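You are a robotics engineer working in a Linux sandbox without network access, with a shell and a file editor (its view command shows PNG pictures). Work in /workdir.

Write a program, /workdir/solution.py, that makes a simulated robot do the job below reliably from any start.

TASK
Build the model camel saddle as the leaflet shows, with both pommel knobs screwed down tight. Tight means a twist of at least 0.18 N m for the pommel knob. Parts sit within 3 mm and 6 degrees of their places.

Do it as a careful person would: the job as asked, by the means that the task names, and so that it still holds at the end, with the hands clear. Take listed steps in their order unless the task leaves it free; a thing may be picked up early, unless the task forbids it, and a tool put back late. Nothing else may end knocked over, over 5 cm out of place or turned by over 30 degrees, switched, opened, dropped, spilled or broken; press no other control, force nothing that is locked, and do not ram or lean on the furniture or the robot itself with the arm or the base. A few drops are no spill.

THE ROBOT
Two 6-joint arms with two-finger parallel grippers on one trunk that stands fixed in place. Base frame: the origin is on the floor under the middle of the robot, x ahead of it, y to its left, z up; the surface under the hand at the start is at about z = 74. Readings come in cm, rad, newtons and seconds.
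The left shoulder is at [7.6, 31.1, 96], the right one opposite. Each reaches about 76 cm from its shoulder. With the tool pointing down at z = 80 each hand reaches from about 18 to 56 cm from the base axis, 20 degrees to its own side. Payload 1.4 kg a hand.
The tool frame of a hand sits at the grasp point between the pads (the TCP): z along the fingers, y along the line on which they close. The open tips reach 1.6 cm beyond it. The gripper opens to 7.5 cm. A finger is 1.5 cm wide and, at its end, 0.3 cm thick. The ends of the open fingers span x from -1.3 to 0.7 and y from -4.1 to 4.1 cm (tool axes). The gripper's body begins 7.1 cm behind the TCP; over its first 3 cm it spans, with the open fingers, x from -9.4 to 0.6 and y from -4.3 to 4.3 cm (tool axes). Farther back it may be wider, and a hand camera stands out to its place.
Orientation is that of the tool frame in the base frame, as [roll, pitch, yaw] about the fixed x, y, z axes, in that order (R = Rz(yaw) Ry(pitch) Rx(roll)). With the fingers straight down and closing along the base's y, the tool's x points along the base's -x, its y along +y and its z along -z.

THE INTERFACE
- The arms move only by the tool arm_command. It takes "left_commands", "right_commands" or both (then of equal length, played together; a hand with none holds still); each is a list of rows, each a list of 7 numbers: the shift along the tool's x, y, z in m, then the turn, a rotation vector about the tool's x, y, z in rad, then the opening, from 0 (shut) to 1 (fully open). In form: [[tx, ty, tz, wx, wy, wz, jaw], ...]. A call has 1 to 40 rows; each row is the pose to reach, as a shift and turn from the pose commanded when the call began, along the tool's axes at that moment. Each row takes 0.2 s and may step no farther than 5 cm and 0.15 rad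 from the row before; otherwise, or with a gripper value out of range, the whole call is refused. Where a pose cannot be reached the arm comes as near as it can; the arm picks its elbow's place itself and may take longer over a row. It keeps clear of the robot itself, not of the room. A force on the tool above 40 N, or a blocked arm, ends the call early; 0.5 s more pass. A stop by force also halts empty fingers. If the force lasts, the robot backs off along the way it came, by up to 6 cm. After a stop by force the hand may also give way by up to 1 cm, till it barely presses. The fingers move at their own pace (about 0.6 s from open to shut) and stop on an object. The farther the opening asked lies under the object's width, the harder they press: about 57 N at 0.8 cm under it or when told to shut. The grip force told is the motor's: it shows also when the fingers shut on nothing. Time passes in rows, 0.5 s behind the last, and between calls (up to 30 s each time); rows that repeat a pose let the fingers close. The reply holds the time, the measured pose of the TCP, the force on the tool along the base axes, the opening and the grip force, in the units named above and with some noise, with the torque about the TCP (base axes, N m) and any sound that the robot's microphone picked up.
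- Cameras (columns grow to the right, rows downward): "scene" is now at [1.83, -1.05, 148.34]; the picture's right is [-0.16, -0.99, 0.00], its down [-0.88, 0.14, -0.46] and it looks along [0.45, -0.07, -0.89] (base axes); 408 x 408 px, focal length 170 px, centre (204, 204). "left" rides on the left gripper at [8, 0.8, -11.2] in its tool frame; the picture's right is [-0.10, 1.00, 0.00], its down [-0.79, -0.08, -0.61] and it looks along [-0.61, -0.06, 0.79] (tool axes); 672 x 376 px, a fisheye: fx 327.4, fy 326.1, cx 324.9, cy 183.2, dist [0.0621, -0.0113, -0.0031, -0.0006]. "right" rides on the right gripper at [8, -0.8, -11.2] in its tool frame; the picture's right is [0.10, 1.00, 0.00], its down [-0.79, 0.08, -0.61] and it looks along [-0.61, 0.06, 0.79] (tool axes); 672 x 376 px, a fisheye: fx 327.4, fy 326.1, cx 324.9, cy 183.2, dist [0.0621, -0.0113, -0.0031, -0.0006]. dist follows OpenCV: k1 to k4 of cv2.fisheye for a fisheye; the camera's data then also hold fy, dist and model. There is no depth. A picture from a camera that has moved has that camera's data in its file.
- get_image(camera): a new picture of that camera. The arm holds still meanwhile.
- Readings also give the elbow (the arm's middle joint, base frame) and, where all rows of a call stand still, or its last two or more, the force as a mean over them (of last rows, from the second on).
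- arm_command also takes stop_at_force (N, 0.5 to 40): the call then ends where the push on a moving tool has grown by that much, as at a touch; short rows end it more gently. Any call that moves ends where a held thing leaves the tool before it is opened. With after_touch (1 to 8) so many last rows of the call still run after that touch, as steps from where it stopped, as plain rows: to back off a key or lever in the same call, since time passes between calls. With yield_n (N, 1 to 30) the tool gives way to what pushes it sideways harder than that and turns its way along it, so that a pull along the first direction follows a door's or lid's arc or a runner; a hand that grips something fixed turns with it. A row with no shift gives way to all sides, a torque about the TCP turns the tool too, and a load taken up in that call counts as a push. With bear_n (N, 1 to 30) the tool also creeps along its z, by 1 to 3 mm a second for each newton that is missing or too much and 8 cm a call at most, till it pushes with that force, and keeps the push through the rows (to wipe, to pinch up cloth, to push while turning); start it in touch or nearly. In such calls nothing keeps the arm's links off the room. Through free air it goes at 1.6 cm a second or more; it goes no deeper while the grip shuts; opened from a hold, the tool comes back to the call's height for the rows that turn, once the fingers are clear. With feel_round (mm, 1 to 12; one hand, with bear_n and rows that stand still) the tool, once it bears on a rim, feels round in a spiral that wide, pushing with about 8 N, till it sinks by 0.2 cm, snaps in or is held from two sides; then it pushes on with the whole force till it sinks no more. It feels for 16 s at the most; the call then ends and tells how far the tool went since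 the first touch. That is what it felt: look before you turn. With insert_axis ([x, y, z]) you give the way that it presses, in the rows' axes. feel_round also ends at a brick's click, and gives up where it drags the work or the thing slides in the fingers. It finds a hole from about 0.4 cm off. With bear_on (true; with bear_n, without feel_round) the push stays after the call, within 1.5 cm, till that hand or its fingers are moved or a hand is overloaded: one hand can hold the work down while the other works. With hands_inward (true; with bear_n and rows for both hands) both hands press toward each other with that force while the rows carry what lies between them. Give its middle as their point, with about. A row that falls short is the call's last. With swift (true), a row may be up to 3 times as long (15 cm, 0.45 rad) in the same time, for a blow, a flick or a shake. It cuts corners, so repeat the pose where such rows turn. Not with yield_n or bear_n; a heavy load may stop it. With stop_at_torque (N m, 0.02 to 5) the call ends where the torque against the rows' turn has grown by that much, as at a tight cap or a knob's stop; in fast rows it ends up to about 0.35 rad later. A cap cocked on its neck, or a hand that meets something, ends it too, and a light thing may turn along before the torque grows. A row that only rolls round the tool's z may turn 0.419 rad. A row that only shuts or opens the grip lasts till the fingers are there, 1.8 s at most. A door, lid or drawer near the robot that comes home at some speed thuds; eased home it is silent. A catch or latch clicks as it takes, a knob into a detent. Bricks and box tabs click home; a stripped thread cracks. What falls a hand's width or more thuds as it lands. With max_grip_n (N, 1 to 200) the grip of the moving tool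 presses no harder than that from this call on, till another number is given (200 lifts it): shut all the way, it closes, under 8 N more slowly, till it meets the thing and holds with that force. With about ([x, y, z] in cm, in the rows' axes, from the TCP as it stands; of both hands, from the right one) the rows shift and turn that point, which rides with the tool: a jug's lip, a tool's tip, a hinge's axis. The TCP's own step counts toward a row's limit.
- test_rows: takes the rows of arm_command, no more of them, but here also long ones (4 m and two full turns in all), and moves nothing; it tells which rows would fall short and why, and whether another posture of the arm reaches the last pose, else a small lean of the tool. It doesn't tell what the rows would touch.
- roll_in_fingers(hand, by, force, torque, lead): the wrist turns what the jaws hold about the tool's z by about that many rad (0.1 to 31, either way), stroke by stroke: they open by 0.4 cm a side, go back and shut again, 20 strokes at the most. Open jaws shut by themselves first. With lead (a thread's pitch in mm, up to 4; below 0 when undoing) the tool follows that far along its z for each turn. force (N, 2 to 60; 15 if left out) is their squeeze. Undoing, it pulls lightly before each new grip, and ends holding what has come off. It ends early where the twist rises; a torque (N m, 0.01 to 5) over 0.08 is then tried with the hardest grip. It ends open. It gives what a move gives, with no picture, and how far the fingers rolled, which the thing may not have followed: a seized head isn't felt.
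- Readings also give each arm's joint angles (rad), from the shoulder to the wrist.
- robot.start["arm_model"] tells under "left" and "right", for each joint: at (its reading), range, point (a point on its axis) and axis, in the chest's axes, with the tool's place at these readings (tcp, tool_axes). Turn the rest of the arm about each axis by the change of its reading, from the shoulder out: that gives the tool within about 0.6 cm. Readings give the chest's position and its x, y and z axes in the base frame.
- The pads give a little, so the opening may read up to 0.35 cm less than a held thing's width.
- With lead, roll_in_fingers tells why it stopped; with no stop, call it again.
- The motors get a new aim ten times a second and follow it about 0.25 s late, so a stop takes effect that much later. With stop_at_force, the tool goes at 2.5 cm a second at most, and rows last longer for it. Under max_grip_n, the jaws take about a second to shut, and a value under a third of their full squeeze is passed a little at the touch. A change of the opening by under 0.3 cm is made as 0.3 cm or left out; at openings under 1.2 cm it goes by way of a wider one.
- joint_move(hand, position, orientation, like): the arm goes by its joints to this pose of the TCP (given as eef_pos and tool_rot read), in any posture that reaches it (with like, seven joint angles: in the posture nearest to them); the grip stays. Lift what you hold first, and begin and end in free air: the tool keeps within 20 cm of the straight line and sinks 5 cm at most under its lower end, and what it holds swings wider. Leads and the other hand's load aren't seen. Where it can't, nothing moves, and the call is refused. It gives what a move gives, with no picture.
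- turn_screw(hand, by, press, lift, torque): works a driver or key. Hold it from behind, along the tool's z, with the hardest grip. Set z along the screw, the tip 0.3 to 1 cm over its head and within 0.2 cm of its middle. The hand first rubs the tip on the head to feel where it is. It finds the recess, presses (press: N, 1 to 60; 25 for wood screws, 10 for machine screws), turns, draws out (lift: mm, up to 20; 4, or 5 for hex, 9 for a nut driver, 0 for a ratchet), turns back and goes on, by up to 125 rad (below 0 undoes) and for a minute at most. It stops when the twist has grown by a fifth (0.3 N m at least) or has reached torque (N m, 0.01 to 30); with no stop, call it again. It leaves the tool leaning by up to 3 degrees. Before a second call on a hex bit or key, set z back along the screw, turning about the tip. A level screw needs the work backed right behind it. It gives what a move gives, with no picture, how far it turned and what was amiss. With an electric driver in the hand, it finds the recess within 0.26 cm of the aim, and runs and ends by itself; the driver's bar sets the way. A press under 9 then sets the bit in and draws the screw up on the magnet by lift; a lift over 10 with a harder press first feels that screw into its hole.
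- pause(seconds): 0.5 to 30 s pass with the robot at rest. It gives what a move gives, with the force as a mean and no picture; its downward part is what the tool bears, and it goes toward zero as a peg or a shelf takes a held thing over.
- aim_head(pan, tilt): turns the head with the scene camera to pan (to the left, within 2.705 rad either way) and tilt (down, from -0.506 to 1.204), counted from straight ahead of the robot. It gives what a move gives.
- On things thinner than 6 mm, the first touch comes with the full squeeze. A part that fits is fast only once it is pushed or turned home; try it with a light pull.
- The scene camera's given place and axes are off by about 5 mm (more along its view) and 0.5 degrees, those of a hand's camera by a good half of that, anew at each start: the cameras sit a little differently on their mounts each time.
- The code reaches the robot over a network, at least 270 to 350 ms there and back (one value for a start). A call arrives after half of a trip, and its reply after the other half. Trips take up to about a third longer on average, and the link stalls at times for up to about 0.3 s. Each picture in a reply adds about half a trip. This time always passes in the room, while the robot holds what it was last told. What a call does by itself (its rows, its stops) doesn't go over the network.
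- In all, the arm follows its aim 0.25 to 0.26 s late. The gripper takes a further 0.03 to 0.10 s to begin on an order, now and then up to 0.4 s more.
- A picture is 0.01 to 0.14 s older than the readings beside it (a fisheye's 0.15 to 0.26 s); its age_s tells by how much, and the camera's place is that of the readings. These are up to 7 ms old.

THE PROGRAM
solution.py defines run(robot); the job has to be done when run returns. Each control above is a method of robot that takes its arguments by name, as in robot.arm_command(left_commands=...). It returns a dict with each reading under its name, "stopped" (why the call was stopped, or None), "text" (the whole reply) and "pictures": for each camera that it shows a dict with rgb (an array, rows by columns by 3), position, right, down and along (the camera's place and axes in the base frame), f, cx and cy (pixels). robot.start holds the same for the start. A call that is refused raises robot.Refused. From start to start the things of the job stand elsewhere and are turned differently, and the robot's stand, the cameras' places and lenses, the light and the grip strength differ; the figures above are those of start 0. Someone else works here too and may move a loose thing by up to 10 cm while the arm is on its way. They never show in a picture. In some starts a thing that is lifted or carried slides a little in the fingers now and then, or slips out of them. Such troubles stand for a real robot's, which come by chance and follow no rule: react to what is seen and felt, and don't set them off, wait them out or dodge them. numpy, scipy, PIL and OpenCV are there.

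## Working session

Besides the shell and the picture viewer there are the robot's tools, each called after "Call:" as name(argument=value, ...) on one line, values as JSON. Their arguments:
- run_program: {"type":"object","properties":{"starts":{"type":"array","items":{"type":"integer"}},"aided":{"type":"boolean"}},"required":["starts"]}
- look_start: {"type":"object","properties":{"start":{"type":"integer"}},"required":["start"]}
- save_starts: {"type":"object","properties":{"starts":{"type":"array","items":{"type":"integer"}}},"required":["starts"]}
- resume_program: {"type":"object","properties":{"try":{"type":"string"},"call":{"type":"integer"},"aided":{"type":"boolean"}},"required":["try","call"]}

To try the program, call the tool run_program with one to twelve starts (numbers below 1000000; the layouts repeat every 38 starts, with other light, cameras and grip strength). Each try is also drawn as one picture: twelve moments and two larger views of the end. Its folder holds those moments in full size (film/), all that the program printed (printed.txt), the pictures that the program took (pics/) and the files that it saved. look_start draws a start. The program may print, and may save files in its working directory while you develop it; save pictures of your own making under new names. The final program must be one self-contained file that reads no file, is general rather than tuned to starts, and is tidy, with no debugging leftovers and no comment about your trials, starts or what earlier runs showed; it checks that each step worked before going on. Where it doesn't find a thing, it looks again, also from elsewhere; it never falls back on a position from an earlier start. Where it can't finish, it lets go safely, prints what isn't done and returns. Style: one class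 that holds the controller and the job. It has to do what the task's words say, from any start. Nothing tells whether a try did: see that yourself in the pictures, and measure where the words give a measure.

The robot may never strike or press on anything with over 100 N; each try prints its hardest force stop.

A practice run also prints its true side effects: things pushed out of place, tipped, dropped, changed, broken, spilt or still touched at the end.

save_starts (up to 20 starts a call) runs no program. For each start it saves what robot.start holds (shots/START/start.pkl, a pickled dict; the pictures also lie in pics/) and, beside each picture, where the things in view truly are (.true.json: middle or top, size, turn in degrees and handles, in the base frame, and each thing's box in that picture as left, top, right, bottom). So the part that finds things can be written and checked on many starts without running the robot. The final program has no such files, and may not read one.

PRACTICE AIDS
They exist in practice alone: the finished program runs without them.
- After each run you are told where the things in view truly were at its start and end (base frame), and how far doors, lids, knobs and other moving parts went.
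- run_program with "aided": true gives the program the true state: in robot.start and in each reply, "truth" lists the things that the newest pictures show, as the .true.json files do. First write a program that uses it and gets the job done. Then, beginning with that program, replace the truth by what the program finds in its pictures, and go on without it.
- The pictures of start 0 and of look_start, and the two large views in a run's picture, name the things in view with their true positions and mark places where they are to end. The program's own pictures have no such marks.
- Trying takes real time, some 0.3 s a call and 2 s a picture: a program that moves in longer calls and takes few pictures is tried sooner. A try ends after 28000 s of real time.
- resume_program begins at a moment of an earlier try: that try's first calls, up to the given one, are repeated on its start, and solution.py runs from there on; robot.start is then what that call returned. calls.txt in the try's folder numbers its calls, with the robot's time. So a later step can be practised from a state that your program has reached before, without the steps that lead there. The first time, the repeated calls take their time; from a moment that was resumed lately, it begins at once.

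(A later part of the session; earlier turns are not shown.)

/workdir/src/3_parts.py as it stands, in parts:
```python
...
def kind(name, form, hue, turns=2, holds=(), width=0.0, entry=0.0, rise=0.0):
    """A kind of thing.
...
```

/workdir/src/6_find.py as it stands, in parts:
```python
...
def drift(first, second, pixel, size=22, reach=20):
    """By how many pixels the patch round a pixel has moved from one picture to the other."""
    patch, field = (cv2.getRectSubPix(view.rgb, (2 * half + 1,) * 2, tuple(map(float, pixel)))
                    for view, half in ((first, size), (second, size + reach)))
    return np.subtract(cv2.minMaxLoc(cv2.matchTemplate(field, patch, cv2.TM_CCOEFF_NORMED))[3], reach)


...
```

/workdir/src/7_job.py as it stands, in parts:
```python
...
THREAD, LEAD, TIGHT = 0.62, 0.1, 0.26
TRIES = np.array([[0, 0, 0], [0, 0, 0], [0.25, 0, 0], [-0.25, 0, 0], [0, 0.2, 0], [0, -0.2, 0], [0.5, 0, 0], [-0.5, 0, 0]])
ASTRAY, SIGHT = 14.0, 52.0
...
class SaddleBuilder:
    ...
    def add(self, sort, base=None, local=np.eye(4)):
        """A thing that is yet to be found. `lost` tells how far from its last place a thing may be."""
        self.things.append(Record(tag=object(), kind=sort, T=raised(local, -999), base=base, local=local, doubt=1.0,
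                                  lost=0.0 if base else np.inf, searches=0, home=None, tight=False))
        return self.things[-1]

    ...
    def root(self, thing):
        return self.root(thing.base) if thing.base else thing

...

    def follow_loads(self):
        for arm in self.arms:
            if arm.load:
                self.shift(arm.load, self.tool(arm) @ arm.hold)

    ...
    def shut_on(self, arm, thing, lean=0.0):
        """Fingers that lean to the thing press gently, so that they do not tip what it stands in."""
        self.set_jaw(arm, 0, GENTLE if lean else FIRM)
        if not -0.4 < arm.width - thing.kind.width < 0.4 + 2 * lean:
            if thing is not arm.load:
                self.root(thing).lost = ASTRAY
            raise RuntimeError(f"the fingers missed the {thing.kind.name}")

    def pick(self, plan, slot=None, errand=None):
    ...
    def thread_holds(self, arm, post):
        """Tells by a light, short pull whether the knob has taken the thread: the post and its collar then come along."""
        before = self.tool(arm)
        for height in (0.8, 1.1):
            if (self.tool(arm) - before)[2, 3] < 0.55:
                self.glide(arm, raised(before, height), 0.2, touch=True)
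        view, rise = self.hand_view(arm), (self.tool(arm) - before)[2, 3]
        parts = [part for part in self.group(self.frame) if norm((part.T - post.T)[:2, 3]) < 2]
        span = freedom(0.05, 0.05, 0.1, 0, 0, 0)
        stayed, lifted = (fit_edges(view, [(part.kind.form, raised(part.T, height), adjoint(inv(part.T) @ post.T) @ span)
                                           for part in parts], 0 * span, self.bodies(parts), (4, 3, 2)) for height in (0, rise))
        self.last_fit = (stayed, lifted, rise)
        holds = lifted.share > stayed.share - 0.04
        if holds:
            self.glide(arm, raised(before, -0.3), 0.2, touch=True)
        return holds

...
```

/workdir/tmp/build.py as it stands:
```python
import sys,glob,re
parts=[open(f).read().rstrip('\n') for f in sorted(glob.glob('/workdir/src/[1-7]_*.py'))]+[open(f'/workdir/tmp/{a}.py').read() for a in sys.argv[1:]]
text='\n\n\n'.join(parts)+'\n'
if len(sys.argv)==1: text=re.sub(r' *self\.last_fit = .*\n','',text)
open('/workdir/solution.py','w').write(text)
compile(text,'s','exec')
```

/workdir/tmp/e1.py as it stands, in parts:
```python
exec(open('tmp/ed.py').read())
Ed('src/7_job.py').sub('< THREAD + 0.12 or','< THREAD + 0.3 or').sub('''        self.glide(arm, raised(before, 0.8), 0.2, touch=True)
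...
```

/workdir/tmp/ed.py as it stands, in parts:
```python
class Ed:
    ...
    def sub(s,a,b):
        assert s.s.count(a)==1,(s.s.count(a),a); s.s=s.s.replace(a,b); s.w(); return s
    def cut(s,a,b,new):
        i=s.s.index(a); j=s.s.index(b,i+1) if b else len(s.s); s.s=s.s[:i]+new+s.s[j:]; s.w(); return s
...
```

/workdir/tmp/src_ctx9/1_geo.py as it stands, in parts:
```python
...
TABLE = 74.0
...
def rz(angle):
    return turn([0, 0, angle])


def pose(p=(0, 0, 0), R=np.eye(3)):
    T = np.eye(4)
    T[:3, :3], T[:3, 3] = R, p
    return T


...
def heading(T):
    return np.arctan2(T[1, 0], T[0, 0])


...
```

```bash
cd /workdir && sed -n 922,1173p src/7_job.py; sed -n 120,144p src/6_find.py
```

```text
        fitted = [thing for thing in self.group(self.frame) if thing.kind is sort]
        return [slot for slot in sort.slots if all(norm((self.frame.T @ slot - thing.T)[:3, 3]) > 3 for thing in fitted)]

    def loose(self, sort):
        return [thing for thing in self.things if thing.kind is sort and self.root(thing) is not self.frame]

    @contextmanager
    def in_thought(self):
        """Things that are rearranged within are put back afterwards."""
        saved = [(thing.T, thing.base) for thing in self.things]
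        yield
        for thing, (T, base) in zip(self.things, saved):
            thing.T, thing.base = T, base

    def ways(self, sort):
        """For each loose part and free slot: the plan to bring it straight there, and the cost of that or of a detour."""
        for thing in self.loose(sort):
            for slot in self.free_slots(sort):
                target = self.frame.T @ slot
                plan = self.plan(thing, thing.T, target)
                cost = plan.cost
                if cost > regrip_cost(sort):
                    ends = [min(self.plan(thing, T, T).cost, HOPELESS) for T in (thing.T, target)]
                    cost = min(cost, regrip_cost(sort) + ends[0] / 2 + ends[1])
                yield Record(cost=min(cost, 2 * HOPELESS), thing=thing, slot=slot, plan=plan)

    def best_way(self, sort):
        """The way to bring a part after which the other one of its sort follows best; `total` is the cost of both."""
        best = None
        for way in sorted(self.ways(sort), key=cost_of):
            if not best or way.cost + 0.3 < best.total:
                with self.in_thought():
                    way.thing.T, way.thing.base = self.frame.T @ way.slot, self.frame
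                    way.total = way.cost + min((other.cost for other in self.ways(sort)), default=0)
                if not best or way.total < best.total - 0.1:
                    best = way
        return best

    def room_at(self, sites, thing):
        """How far a thing is from the saddle on each of the sites."""
        cloud = apply(thing.T, thing.kind.form.cloud[::3])
        return np.array([-depth_in(FOOTPRINT, apply(inv(site), cloud)).max() for site in sites])

    def movable(self):
        return [thing for thing in self.standing() if thing.kind in STEPS]

    def moves_to_site(self):
        """Plays through, in thought, how small parts are cleared off the site and the frame is stood there: the plans."""
        plans = []
        if apart(self.site, self.frame.T) > 2.5:
            for thing in [thing for thing in self.movable() if self.room_at([self.site], thing)[0] < 2] + [self.frame]:
                spots = [self.site] if thing is self.frame else islice(self.free_spots(thing, thing.T[:3, 3]), 10)
                plans.append(min((self.plan(thing, thing.T, spot) for spot in spots), key=cost_of, default=NO_PLAN))
                if plans[-1] is not NO_PLAN:
                    self.shift(thing, plans[-1].target)
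        return plans

    def rehearse(self, site, enough):
        """The cost of the whole job with the frame at the site, added up till it is `enough`."""
        self.site = site
        with self.in_thought():
            total = sum(DETOUR + plan.cost / 2 for plan in self.moves_to_site())
            for sort in STEPS:
                if total < enough:
                    total += self.best_way(sort).total
                    for thing, slot in zip(self.loose(sort), self.free_slots(sort)):
                        thing.T, thing.base = self.frame.T @ slot, self.frame
        return total

    def sites(self):
        """Places for the frame, unlike each other, those first that promise most by reach and room."""
        sites = np.array([pose([x, y, TABLE], rz(rad(angle))) for x in np.arange(29, 58, 2.5)
                          for y in range(-27, 28, 3) for angle in range(0, 180, 15)])
        corners = sites[:, None, :3, :3] @ FOOTPRINT.corners[..., None] + sites[:, None, :3, 3:]
        sites = sites[(depth_in(self.table, corners[..., 0]).min(1) > 1) & (corners[..., 0, 0].min(1) > BEAM_FRONT + 3)]
        costs = np.zeros(len(sites))
        for thing in self.things:
            if thing is not self.frame and not thing.base:
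                rooms = self.room_at(sites, thing)
                costs += np.where(rooms > 2, 0.25 * np.maximum(7 - rooms, 0), 2 * DETOUR if thing.kind in STEPS else np.inf)
        sites, costs = sites[costs < np.inf], costs[costs < np.inf]
        costs += self.rough_cost(FRAME, self.frame.T, sites) / 2
        for sort in STEPS:
            things, slots = self.loose(sort), self.free_slots(sort)
            table = np.full((len(things), len(slots), len(sites)), HOPELESS)
            for j, slot in enumerate(slots):
                regrip = regrip_cost(sort) + self.rough_cost(sort, sites @ slot, sites @ slot)
                for i, thing in enumerate(things):
                    table[i, j] = np.minimum(table[i, j], np.minimum(self.rough_cost(sort, thing.T, sites @ slot), regrip))
            costs += np.minimum(table.trace(), table[::-1].trace())
        while np.isfinite(costs).any():
            site = sites[costs.argmin()]
            yield site
            costs[apart(sites, site) < 4.5] = np.inf

    def choose_site(self):
        """Settles where the saddle is built: where the frame stands, or where the arms reach it better."""
        best, least = self.frame.T, self.rehearse(self.frame.T, np.inf)
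        for i, site in enumerate(islice(self.sites(), 40)):
            if i >= 12 and least < HOPELESS:
                break
            cost = self.rehearse(site, least)
            if cost < least:
                best, least = site, cost
        self.site = best

    # ------------------------------------------------------------ the job

    def detour(self, thing, target, least):
        """The best plan to stand a part on a handier spot on its way to the target, if both legs cost under `least`."""
        best, spots = NO_PLAN, np.array(list(self.free_spots(thing, thing.T[:3, 3])))
        if len(spots):
            extra = regrip_cost(thing.kind) - DETOUR / 2 + norm((spots - thing.T)[:, :2, 3], axis=1) / 80
            rough = extra + self.rough_cost(thing.kind, thing.T, spots) / 2 + self.rough_cost(thing.kind, spots, target)
            for i in np.argsort(rough):
                if rough[i] < least:
                    plan = self.plan(thing, thing.T, spots[i])
                    cost = extra[i] + plan.cost / 2 + self.plan(thing, spots[i], target).cost
                    if cost < least:
                        best, least = plan, cost
        return best

    def stand_up(self, thing):
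        """Picks up a round part that has fallen over: to stand it up, or else to lay it so that this can follow."""
        spots = list(islice(self.free_spots(thing, thing.T[:3, 3]), 0, None, 3))

        def upright(source):
            return min((self.plan(thing, source, spot) for spot in spots), key=cost_of, default=NO_PLAN)

        plan = upright(thing.T)
        if plan is NO_PLAN:
            rest = thing.kind.falls[int(thing.T[2, 2] < -0.9)]
            sides = [spot @ quarter @ rest for spot in spots for quarter in thing.kind.turns[::4]]
            plans = [plan for plan in (self.plan(thing, thing.T, side) for side in sides) if plan is not NO_PLAN]
            plans.sort(key=lambda plan: plan.cost + self.rough_cost(thing.kind, plan.target, np.array(spots)).min())
            plan = min(plans[:8], key=lambda plan: plan.cost + upright(plan.target).cost, default=NO_PLAN)
        if plan is NO_PLAN:
            raise RuntimeError(f"no arm can stand the {thing.kind.name} up")
        self.pick(plan, errand=plan.target)

    def draw_out(self, seat):
        """Draws a seat that lies too near the robot to be gripped outward, with one finger in one of its holes."""
        tools, cloud = seat.T @ HOOKS, self.cloud([seat])
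        options = [(*self.best_turn(arm, SEAT.hand, tools, self.reach_cost(arm, tools, PICK_RISE), PICK_RISE, cloud), arm)
                   for arm in self.arms]
        _, index, arm = min(options, key=lambda option: option[0])
        if index is None:
            raise RuntimeError("no finger gets to the seat")
        self.reach_round(arm, seat, HOOKS[index])
        seat.lost = ASTRAY
        self.set_jaw(arm, 3)
        self.glide(arm, pose([3.5, 0, 0]) @ self.tool(arm), 0.3, touch=True)
        self.retreat(arm)

    def fetch(self, sort):
        """Picks up the next part, to fit it or to stand it on a handier spot first."""
        for thing in self.loose(sort):
            if thing.T[2, 2] < 0.9:
                return self.stand_up(thing)
        way = self.best_way(sort)
        if way.cost < way.plan.cost:
            plan = self.detour(way.thing, self.frame.T @ way.slot, way.plan.cost)
            if plan is not NO_PLAN:
                return self.pick(plan, errand=plan.target)
        if way.plan is NO_PLAN:
            raise RuntimeError(f"no arm can bring the {sort.name}")
        return self.pick(way.plan, slot=way.slot)

    def undone(self):
        """What is still to do, in the leaflet's order."""
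        knobs = [part for part in self.group(self.frame) if part.kind is KNOB and not part.tight]
        return [f"fit the {sort.name}" for sort in STEPS for _ in self.free_slots(sort)] + ["tighten the knob"] * len(knobs)

    def work(self):
        """Does whatever comes next."""
        if self.missing():
            return self.survey()
        for arm in self.arms:
            if arm.load:
                return self.deliver(arm)
        for seat in self.loose(SEAT):
            if seat.T[0, 3] < BEAM_FRONT + 8 and self.plan(seat, seat.T, seat.T) is NO_PLAN:
                return self.draw_out(seat)
        fitted = self.group(self.frame)[1:]
        for part in fitted:
            if part.kind is KNOB and not part.tight:
                return self.screw_on(part)
        if not fitted:
            if self.site is None:
                self.choose_site()
            with self.in_thought():
                plans = self.moves_to_site()
            if NO_PLAN in plans:
                self.site = None
                raise RuntimeError("the frame cannot be brought to its site")
            if plans:
                return self.pick(plans[0], errand=plans[0].target)
        return self.fetch(next(sort for sort in STEPS if self.free_slots(sort)))

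    def retreat(self, arm):
        """After a trouble: notes if the load has slipped out, lets go of all but a load, and rises clear."""
        thing = arm.load
        arm.setbacks += 1
        if thing and arm.width < thing.kind.width - 0.6:
            self.follow_loads()
            arm.load = None
            if thing.home:
                thing.base, thing.T = thing.home, thing.home.T @ thing.local
            else:
                thing.T, thing.lost = pose([*thing.T[:2, 3], TABLE], rz(heading(thing.T))), ASTRAY
                thing.searches += 1
        if not arm.load and arm.jaw == 0 and arm.width > 0.3:
            self.set_jaw(arm, arm.width + 2.4)
        for _ in range(4):
            goal = raised(self.tool(arm), 2.5)
            if self.room_now(arm) >= 5 or slack(self.joints(arm, goal)) < 0:
                break
            self.glide(arm, goal, 0.7)

    def attempt(self, action, *arguments):
        """Tells whether the action went well; if not, the arms draw back."""
        try:
            action(*arguments)
            return True
        except (RuntimeError, self.robot.Refused) as trouble:
            print("trouble:", trouble)
            self.troubles += 1
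        if action != self.retreat:
            self.note(self.robot.pause(seconds=1))
            for arm in self.arms:
                self.attempt(self.retreat, arm)
        return False

    def build(self):
        fewest = len(self.undone())
        for _ in range(120):
            if not self.undone() or self.troubles > MOST_TROUBLES:
                break
            self.attempt(self.work)
            if len(self.undone()) < fewest:
                fewest, self.troubles = len(self.undone()), 0
        for arm in self.arms:
            for action in (self.put_away, self.put_away, self.put_away, self.lay_down):
                if arm.load:
                    self.attempt(action, arm)
            for _ in range(3):
                self.attempt(self.park, arm)
        print("not done: " + ", ".join(self.undone()) if self.undone() else "The saddle is built and both knobs are tight.")


def run(robot):
    SaddleBuilder(robot).build()
    scores = np.array([np.subtract(*test(pose(R=rz(angle)), spots)) for angle in angles])
    if main is LEAFLET:
        scores[np.stack([np.sin(angles), -np.cos(angles)], 1) @ unit(view.T[:2, 3] - spots[:, :2]).T < 0.5] = 0
    span = freedom(1, 1, 0, 0, 0, 0 if on_end(main, rest) else 0.57 * step)
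    best, best_grade = None, 0.0
    for _ in range(12):
        i, j = np.unravel_index(scores.argmax(), scores.shape)
        if scores[i, j] < 0.15:
            break
        scores[np.ix_(np.abs(wrap(angles - angles[i], period)) < 1.1 * step, norm(spots - spots[j], axis=1) < 2)] = 0
        T = pose(spots[j], rz(angles[i]))
        if main.round:
            shifts = table_grid(0.2, (-1.4, 1.5), (-1.4, 1.5)) * [1, 1, 0]
            T = pose(shifts[scan_edges(view, [(main.form, T @ rest)], shifts, 1.0, others).argmax()]) @ T
        reach = int(np.clip((0.4 if main.round else 1.5) * view.focal[0] / norm(view.T[:3, 3] - spots[j]), 4, 16))
        movers = [(sort.form, T @ local, adjoint(inv(local)) @ span) for sort, local in parts]
        fit = fit_edges(view, movers, 0 * span, others, (reach, reach * 2 // 3, 3, 2))
        T = T @ twist(span @ fit.state)
        match = np.subtract(*test(T, np.zeros((1, 3))))[0]
        grade = fit.share + fit.worst + match
        alone = all(norm((T - other)[:3, 3]) > 3.2 for _, other in others)
        enough = fit.amount > (8 if main.round else 15)
        if alone and enough and fit.share > 0.5 and fit.worst > 0.4 and match > 0.22 and grade > best_grade:
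            best, best_grade = T, grade
    return best, best_grade
```

```bash
cd /workdir && grep -n -A16 "def drift" src/6_find.py; cat tmp/pull.py; grep -n -B1 -A14 "^def make_view\|^def project\|^def usable" src/4_cam.py; grep -h "pull" runs/03[0-6]*/notes.txt | head -40
```

```text
18:def drift(first, second, pixel, size=22, reach=20):
19-    """By how many pixels the patch round a pixel has moved from one picture to the other."""
20-    patch, field = (cv2.getRectSubPix(view.rgb, (2 * half + 1,) * 2, tuple(map(float, pixel)))
21-                    for view, half in ((first, size), (second, size + reach)))
22-    return np.subtract(cv2.minMaxLoc(cv2.matchTemplate(field, patch, cv2.TM_CCOEFF_NORMED))[3], reach)
23-
24-
25-def table_colour(view):
26-    pixels = pixels_of(view, table_grid(1, (22, 66), (-44, 44)))
27-    samples = np.vstack([lookup(view.colours, pixels[usable(view, pixels)]), view.colours[::60, ::60].reshape(-1, 3)])
28-    brightness = samples.sum(1)
29-    return np.median(samples[brightness >= np.percentile(brightness, 55)], 0)
30-
31-
32-def surroundings(view):
33-    """The picture without its small dark things."""
34-    return cv2.morphologyEx(cv2.GaussianBlur(view.colours, (0, 0), 2), cv2.MORPH_CLOSE, np.ones((71, 71), np.uint8))
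exec(open('tmp/replay.py').read().split("if __name__")[0])
import re
for d in sorted(glob.glob('runs/03[0136]_*')):
    N=[(int(m[1]),m[2]) for m in re.finditer(r'\[(\d+)\]   pull (.*)',open(d+'/notes.txt').read())]
    if not N: continue
    L,P=pics(d);tab=table_of(P)
    for n,txt in N:
        a,b=[p for p in P if p['n']<=n][-2:];V=[]
        for e in (dict(state_at(L,a['n']),file=a['file'],cam=a['cam']),b):
            s,arm=restore(e,tab);V.append(s.hand_view(arm))
        s.follow_loads();post=s.post_under(arm.load.T)
        mark=apply(post.T,12.5*UP);mark+=1.3*unit((V[0].T[:3,3]-mark)*[1,1,0])
        p,q=(pixels_of(v,mark) for v in V);m=drift(*V,p)
        gaps=[]
        for e in (a,b):
            z={t['name']:t['centre'][2] for t in e['truth'] if norm(t['centre'][:2]-post.T[:2,3])<3};gaps.append(z['pommel knob']-z.get('pommel collar',0))
        print(d[-3:],n,txt[:5],'expected',q-p,'measured',m,'ratio %.2f'%(m@(q-p)/((q-p)@(q-p))),'rise %.2f'%(V[1].T-V[0].T)[2,3],'true gap change %.1f'%(gaps[1]-gaps[0]))
5-
6:def make_view(picture):
7-    """A picture with its lens and its stated camera pose."""
8-    axes = np.array([picture["right"], picture["down"], picture["along"]], float).T
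9-    rgb = np.ascontiguousarray(picture["rgb"])
10-    focal = np.array([picture["f"], picture.get("fy", picture["f"])], float)
11-    bend = np.array(picture["dist"], float) if picture.get("model") == "fisheye" else None
12-    return Record(rgb=rgb, colours=rgb.astype(np.float32), focal=focal, bend=bend,
13-                  centre=np.array([picture["cx"], picture["cy"]], float), size=np.array(rgb.shape[1::-1]),
14-                  T=pose(picture["position"], Rotation.from_matrix(axes).as_matrix()), blind=None, table=None)
15-
16-
17-def bent(angle, k):
18-    a2 = angle * angle
19-    return angle * (1 + a2 * (k[0] + a2 * (k[1] + a2 * (k[2] + a2 * k[3]))))
20-
21-
22:def project(view, points):
23-    """Pixels of points given in the camera's axes."""
24-    if view.bend is None:
25-        return points[..., :2] / np.maximum(points[..., 2:], 1e-3) * view.focal + view.centre
26-    r = np.maximum(norm(points[..., :2], axis=-1, keepdims=True), 1e-9)
27-    angle = np.minimum(np.arctan2(r, points[..., 2:]), 1.3)
28-    return points[..., :2] / r * bent(angle, view.bend) * view.focal + view.centre
29-
30-
31-def rays_of(view, pixels):
32-    """Unit rays, in the camera's axes, through the pixels."""
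33-    xy = (np.asarray(pixels, float) - view.centre) / view.focal
34-    if view.bend is None:
35-        return unit(np.concatenate([xy, np.ones_like(xy[..., :1])], -1))
36-    r = np.maximum(norm(xy, axis=-1, keepdims=True), 1e-9)
--
41-
42:def usable(view, pixels, border=3):
43-    inside = ((pixels > border) & (pixels < view.size - 1 - border)).all(-1)
44-    if view.blind is not None:
45-        at = np.clip(np.rint(pixels), 0, view.size - 1).astype(int)
46-        inside &= ~view.blind[at[..., 1], at[..., 0]]
47-    return inside
48-
49-
50-def over_table(view, points, margin=0.0):
51-    """Which of the points have the table behind them."""
52-    eye = view.T[:3, 3]
53-    ends = eye + (points - eye) * (TABLE - eye[2]) / np.minimum(points[:, 2:] - eye[2], -0.1)
54-    return depth_in(view.table, ends) > margin if view.table else True
55-
56-
[688]   pull False stayed 0.75 lifted 0.53 n99 rise 0.76 [0.9, 0.9, 16.4, 18.1]
[708]   pull False stayed 0.71 lifted 0.60 n99 rise 0.70 [0.9, 0.9, 16.4, 18.0]
[389]   pull True stayed 0.57 lifted 0.72 n80 rise 0.64 [0.9, 0.9, 17.0, 0.0]
[672]   pull False stayed 0.82 lifted 0.62 n93 rise 0.85 [0.9, 0.9, 16.4, 17.8]
[688]   pull False stayed 0.82 lifted 0.79 n97 rise 0.35 [0.9, 0.9, 16.4, 17.3]
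[706]   pull False stayed 0.81 lifted 0.73 n92 rise 0.61 [0.9, 0.9, 16.4, 17.6]
[724]   pull False stayed 0.80 lifted 0.29 n93 rise 0.87 [0.9, 0.9, 16.4, 18.2]
[741]   pull True stayed 0.61 lifted 0.71 n96 rise 0.49 [0.9, 0.9, 16.4, 17.0]
[566]   pull False stayed 0.66 lifted 0.65 n97 rise 0.29 [0.9, 1.1, 0.0, 17.2]
[694]   pull False stayed 0.73 lifted 0.25 n89 rise 0.82 [0.9, 0.9, 16.4, 18.1]
[711]   pull False stayed 0.76 lifted 0.61 n98 rise 0.74 [0.9, 0.9, 16.4, 18.0]
[728]   pull False stayed 0.75 lifted 0.23 n95 rise 0.92 [0.9, 0.9, 16.4, 18.2]
[745]   pull False stayed 0.76 lifted 0.66 n97 rise 0.64 [0.9, 0.9, 16.4, 17.9]
[763]   pull True stayed 0.71 lifted 0.74 n98 rise 0.34 [0.9, 0.9, 16.4, 17.0]
[653]   pull False stayed 0.69 lifted 0.56 n48 rise 0.74 [0.9, 0.9, 18.1, 16.4]
[672]   pull False stayed 0.81 lifted 0.26 n94 rise 0.96 [0.9, 0.9, 16.4, 18.0]
[722]   pull False stayed 0.79 lifted 0.48 n90 rise 0.88 [0.9, 0.9, 16.4, 18.2]
[717]   pull True stayed 0.56 lifted 0.54 n41 rise 0.83 [0.9, 0.9, 16.4, 17.3]
[670]   pull False stayed 0.76 lifted 0.46 n77 rise 0.87 [0.9, 0.9, 16.4, 18.1]
```

```bash
cd /workdir && for f in runs/03[0136]*/notes.txt; do awk -v f=$(basename $(dirname $f)) '/PICK/{p=$4" "$5" "$(NF-4)" "$(NF-2)} /INSERT tries/{print f, p, $0}' $f; done | cut -c1-170; grep -n "entry\|rise" src/3_parts.py
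```

```text
030_start428 side lattice 10 180 [203] INSERT tries 4 true-believed [0.27 0.13 0.31] yaw 0.0 tilt 4/0.1
030_start433 side lattice 10 0 [207] INSERT tries 2 true-believed [ 0.05  0.06 -0.17] yaw -0.0 tilt 1/0.1
030_start438 side lattice 0 180 [180] INSERT tries 2 true-believed [-0.01  0.02  0.06] yaw 0.1 tilt 1/0.2
030_start438 arch [53. 30 -125 [698] INSERT tries 3 true-believed [-0.52  0.14 -0.4 ] yaw 5.1 tilt 1/0.7
030_start439 side lattice 40 0 [206] INSERT tries 4 true-believed [-0.15  0.01 -0.43] yaw -0.0 tilt 0/0.4
030_start443 side lattice 10 0 [213] INSERT tries 3 true-believed [-0.03 -0.04  0.03] yaw -0.1 tilt 1/0.1
031_start458 side lattice 30 180 [135] INSERT tries 2 true-believed [0.09 0.01 0.03] yaw 0.1 tilt 1/0.3
031_start461 arch [52. 30 -55 [383] INSERT tries 4 true-believed [-0.07  0.03 -0.14] yaw 1.0 tilt 0/0.1
031_start472 side lattice 10 0 [158] INSERT tries 2 true-believed [0.09 0.02 0.01] yaw -0.0 tilt 1/0.1
031_start480 side lattice 20 0 [199] INSERT tries 4 true-believed [ 0.15 -0.1  -0.04] yaw -0.1 tilt 1/0.1
033_start502 side lattice 0 0 [142] INSERT tries 2 true-believed [ 0.27  0.04 -0.76] yaw 1.1 tilt 0/1.0
033_start503 side lattice 20 0 [153] INSERT tries 4 true-believed [ 0.15 -0.02 -0.02] yaw -0.9 tilt 0/0.1
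033_start509 side lattice 10 0 [172] INSERT tries 2 true-believed [ 0.06 -0.05 -0.04] yaw -0.8 tilt 1/0.1
033_start514 side lattice 0 0 [155] INSERT tries 2 true-believed [-0.04 -0.19  0.01] yaw 0.0 tilt 1/0.2
033_start522 side lattice 30 180 [126] INSERT tries 2 true-believed [-0.06 -0.11 -0.04] yaw -0.1 tilt 0/0.1
036_start535 side lattice 0 0 [154] INSERT tries 2 true-believed [ 0.06 -0.08  0.  ] yaw -0.0 tilt 1/0.2
036_start549 side lattice 0 0 [206] INSERT tries 5 true-believed [ 0.08  0.02 -0.66] yaw 0.2 tilt 1/0.1
036_start549 side lattice 0 0 [271] INSERT tries 2 true-believed [ 0.03 -0.01  0.08] yaw 0.1 tilt 1/0.4
036_start557 side lattice 10 0 [282] INSERT tries 2 true-believed [-0.12 -0.12  0.02] yaw 0.1 tilt 2/0.2
036_start557 arch [39. 55 -55 [436] INSERT tries 5 true-believed [-0.03 -0.19 -0.07] yaw -0.9 tilt 0/0.3
036_start557 collar [24. 45 90 [741] INSERT tries 5 true-believed [ 0.06 -0.3   0.2 ] yaw 0.0 tilt 1/0.2
036_start563 arch [42. 30 -150 [484] INSERT tries 3 true-believed [-0.24 -0.05 -0.13] yaw -0.9 tilt 2/0.1
036_start563 arch [42. 30 -150 [675] INSERT tries 2 true-believed [-0.18 -0.18 -0.08] yaw 0.1 tilt 1/0.3
036_start568 seat [ 10 0 [328] INSERT tries 3 true-believed [ 0.35  0.08 -0.33] yaw 0.0 tilt 1/0.2
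50:def kind(name, form, hue, turns=2, holds=(), width=0.0, entry=0.0, rise=0.0):
54:    `width`: the jaws' opening on it; `entry`: the depth of its fit; `rise`: the height it is fitted from.
60:    return Record(name=name, form=form, hue=hue, turns=turns, round=len(turns) > 2, entry=entry, rise=rise,
73:LATTICE = kind("side lattice", lattice_shape(), (0.22, 0.08), width=1.22, entry=1.5, rise=3.6,
76:ARCH = kind("arch", arch_shape(), (0.2, 0.3), width=1.56, entry=1.5, rise=3.6,
78:SEAT = kind("seat", seat_shape(), (0.36, -0.04), width=5.3, entry=3.75, rise=6.3,
85:              (0.17, 0.47), turns=16, width=2.25, entry=2.5, rise=5.05, holds=ROUND_GRASPS + FALLEN_GRASPS)
88:            (0.2, 0.15), turns=16, width=3.3, entry=1.05, rise=3.2, holds=ROUND_GRASPS + FALLEN_GRASPS)
```

```bash
cd /workdir && cp -r src tmp/src_ctx10 && python3 - <<'E'
exec(open('tmp/ed.py').read())
e=Ed('src/7_job.py')
e.sub('''TRIES = np.array([[0, 0, 0], [0, 0, 0], [0.25, 0, 0], [-0.25, 0, 0], [0, 0.2, 0], [0, -0.2, 0], [0.5, 0, 0], [-0.5, 0, 0]])''',
'''TRIES = [(0.25 * i, 0.2 * j, 0) for i, j in ((0, 0), (0, 0), (1, 0), (-1, 0), (0, 1), (0, -1),
                                             (1, 1), (-1, -1), (1, -1), (-1, 1), (2, 0), (-2, 0))]''')
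e.sub('''holds = lifted.share > stayed.share - 0.04''','''holds = lifted.share > stayed.share + 0.03''')
e.sub('''            if thing is not arm.load:
                self.root(thing).lost = ASTRAY
            raise RuntimeError(f"the fingers missed the {thing.kind.name}")
''','''            thing.misses += 1
            if thing.base is self.frame and thing.misses > 1:
                self.note_fall(thing)
            elif thing is not arm.load:
                self.root(thing).lost = ASTRAY
            raise RuntimeError(f"the fingers missed the {thing.kind.name}")
        thing.misses = 0
''')
e.sub('''searches=0, home=None''','''searches=0, misses=0, home=None''')
e.sub('''                thing.T, thing.lost = pose([*thing.T[:2, 3], TABLE], rz(heading(thing.T))), ASTRAY
                thing.searches += 1
''','''                self.note_fall(thing)
''')
e.sub('''    def follow_loads(self):''','''    def note_fall(self, thing):
        """A thing that has fallen is looked for on the table round the place under it."""
        thing.T = pose([*thing.T[:2, 3], TABLE], rz(heading(thing.T)))
        thing.base, thing.lost = None, ASTRAY
        thing.searches += 1

    def follow_loads(self):''')
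f=Ed('src/6_find.py')
f.cut('def drift(','def table_colour','')
E
cat tmp/ed.py; sed -n 1,30p src/6_find.py; python3 tmp/build.py; awk 'length>120{print FILENAME":"FNR": "$0}' src/*.py
```

```text
class Ed:
    def __init__(s,f): s.f='/workdir/'+f; s.s=open(s.f).read()
    def sub(s,a,b):
        assert s.s.count(a)==1,(s.s.count(a),a); s.s=s.s.replace(a,b); s.w(); return s
    def cut(s,a,b,new):
        i=s.s.index(a); j=s.s.index(b,i+1) if b else len(s.s); s.s=s.s[:i]+new+s.s[j:]; s.w(); return s
    def w(s): open(s.f,'w').write(s.s)
# ---------------------------------------------------------------- finding things


def table_grid(step, xs=(14, 100), ys=(-80, 80)):
    return np.stack(np.meshgrid(np.arange(*xs, step), np.arange(*ys, step), TABLE), -1).reshape(-1, 3)


def pixels_of(view, points):
    return project(view, apply(inv(view.T), points))


def in_picture(view, points, margin, distance):
    """Which of the points lie within the distance and show in the picture, with a margin in cm round them."""
    around = points[:, None] + margin * np.vstack([np.eye(3), -np.eye(3)])
    return usable(view, pixels_of(view, around)).all(1) & (norm(points - view.T[:3, 3], axis=1) < distance)


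def table_colour(view):
    pixels = pixels_of(view, table_grid(1, (22, 66), (-44, 44)))
    samples = np.vstack([lookup(view.colours, pixels[usable(view, pixels)]), view.colours[::60, ::60].reshape(-1, 3)])
    brightness = samples.sum(1)
    return np.median(samples[brightness >= np.percentile(brightness, 55)], 0)


def surroundings(view):
    """The picture without its small dark things."""
    return cv2.morphologyEx(cv2.GaussianBlur(view.colours, (0, 0), 2), cv2.MORPH_CLOSE, np.ones((71, 71), np.uint8))


def tint_of(view, ground):
src/5_fit.py:102:     scores = np.array([scan_edges(view, [(form, spin @ T) for form, T in bodies], shifts, 0.6 * step / per_pixel, others)
src/6_find.py:91:         rim = np.take_along_axis(pixels, (pixels @ directions.T).argmax(1)[..., None], 1) + margin[:, None, None] * directions
src/6_find.py:99:     """The best pose of the (kind, local pose) parts on one of the spots of the table, and its grade; 0 if there is none.
src/7_job.py:7:                        + [[0.35] * 3 + [rad(0.7)] * 3] * 4 + [[0.15] * 3 + [rad(0.7)] * 3, [0.12] * 3 + [rad(0.25)] * 3])
src/7_job.py:200:         return np.vstack([BEAM.cloud] + [apply(thing.T, thing.kind.form.cloud) for thing in self.things if thing not in without])
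src/7_job.py:243:                              adjoint(pose(R=part.T[:3, :3].T)) @ freedom(1, 1, 0, 0, 0, 0.3 if part.kind.round else 1 / 12)
src/7_job.py:311:         """Measures how the load sits between the pads: as it was gripped, as it was last found, or as it has slid since.
src/7_job.py:394:         options = [(self.in_sight(view, points).sum(), arm, joints) for arm in arms for joints, view in self.vantages(arm)]
src/7_job.py:407:         outline = apply(inv(arm.mount), np.vstack([apply(T, FINGER.P[FINGER.length > 0][::9]) for T in finger_poses(6)]))
src/7_job.py:432:         """Ever more pictures to find things in: from the hands as they are, from the head, from the hands moved about."""
src/7_job.py:513:         """For one or many poses, by grasp: its own cost, and by turn those of taking at source and of giving at target."""
src/7_job.py:543:                 first, j = self.best_turn(arm, sort.hand, source @ takes, reach.first[i], PICK_RISE, here, best.cost - cost)
src/7_job.py:546:                     second, k = self.best_turn(arm, sort.hand, target @ gives, reach.second[i], reach.rise, there, best.cost - cost)
src/7_job.py:561:         return [[start, goal]] + sorted(routes, key=lambda r: norm(np.diff(r, axis=0) * [2, 2, 2, 1, 1, 0.5], axis=1).sum())
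src/7_job.py:589:                         free(joints, margin) for joints in self.random.permutation(joint_path(arm.side, corners, 1.5, 0.1))):
src/7_job.py:601:         """Joint angles near the tool pose `goal` at which the hand is clear of all and its camera sees the thing well."""
src/7_job.py:769:         fit = fit_one(view, thing.kind.form, thing.T, freedom(0.03, 0.03, 0.5, 0, 0, 0), self.bodies([thing]), (12, 6, 3, 2))
src/7_job.py:776:         return min((part for part in self.group(self.frame) if part.kind is ARCH), key=lambda arch: norm((arch.T - T)[:2, 3]))
src/7_job.py:811:             if depth_in(self.table, apply(spot, hull.corners)).min() > 2 and depth_in(hull, apply(inv(spot), cloud)).max() < -room:
src/7_job.py:855:         """Tells by a light, short pull whether the knob has taken the thread: the post and its collar then come along."""
src/7_job.py:863:         stayed, lifted = (fit_edges(view, [(part.kind.form, raised(part.T, height), adjoint(inv(part.T) @ post.T) @ span)
src/7_job.py:864:                                            for part in parts], 0 * span, self.bodies(parts), (4, 3, 2)) for height in (0, rise))
src/7_job.py:899:         """Screws down the knob, gripped on its stud with the tool at `take`, till a fresh grip finds it tight at once."""
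src/7_job.py:934:         return [slot for slot in sort.slots if all(norm((self.frame.T @ slot - thing.T)[:3, 3]) > 3 for thing in fitted)]
src/7_job.py:948:         """For each loose part and free slot: the plan to bring it straight there, and the cost of that or of a detour."""
src/7_job.py:980:         """Plays through, in thought, how small parts are cleared off the site and the frame is stood there: the plans."""
src/7_job.py:1012:                 costs += np.where(rooms > 2, 0.25 * np.maximum(7 - rooms, 0), 2 * DETOUR if thing.kind in STEPS else np.inf)
src/7_job.py:1021:                     table[i, j] = np.minimum(table[i, j], np.minimum(self.rough_cost(sort, thing.T, sites @ slot), regrip))
src/7_job.py:1076:         options = [(*self.best_turn(arm, SEAT.hand, tools, self.reach_cost(arm, tools, PICK_RISE), PICK_RISE, cloud), arm)
src/7_job.py:1104:         return [f"fit the {sort.name}" for sort in STEPS for _ in self.free_slots(sort)] + ["tighten the knob"] * len(knobs)
src/7_job.py:1179:         print("not done: " + ", ".join(self.undone()) if self.undone() else "The saddle is built and both knobs are tight.")
```

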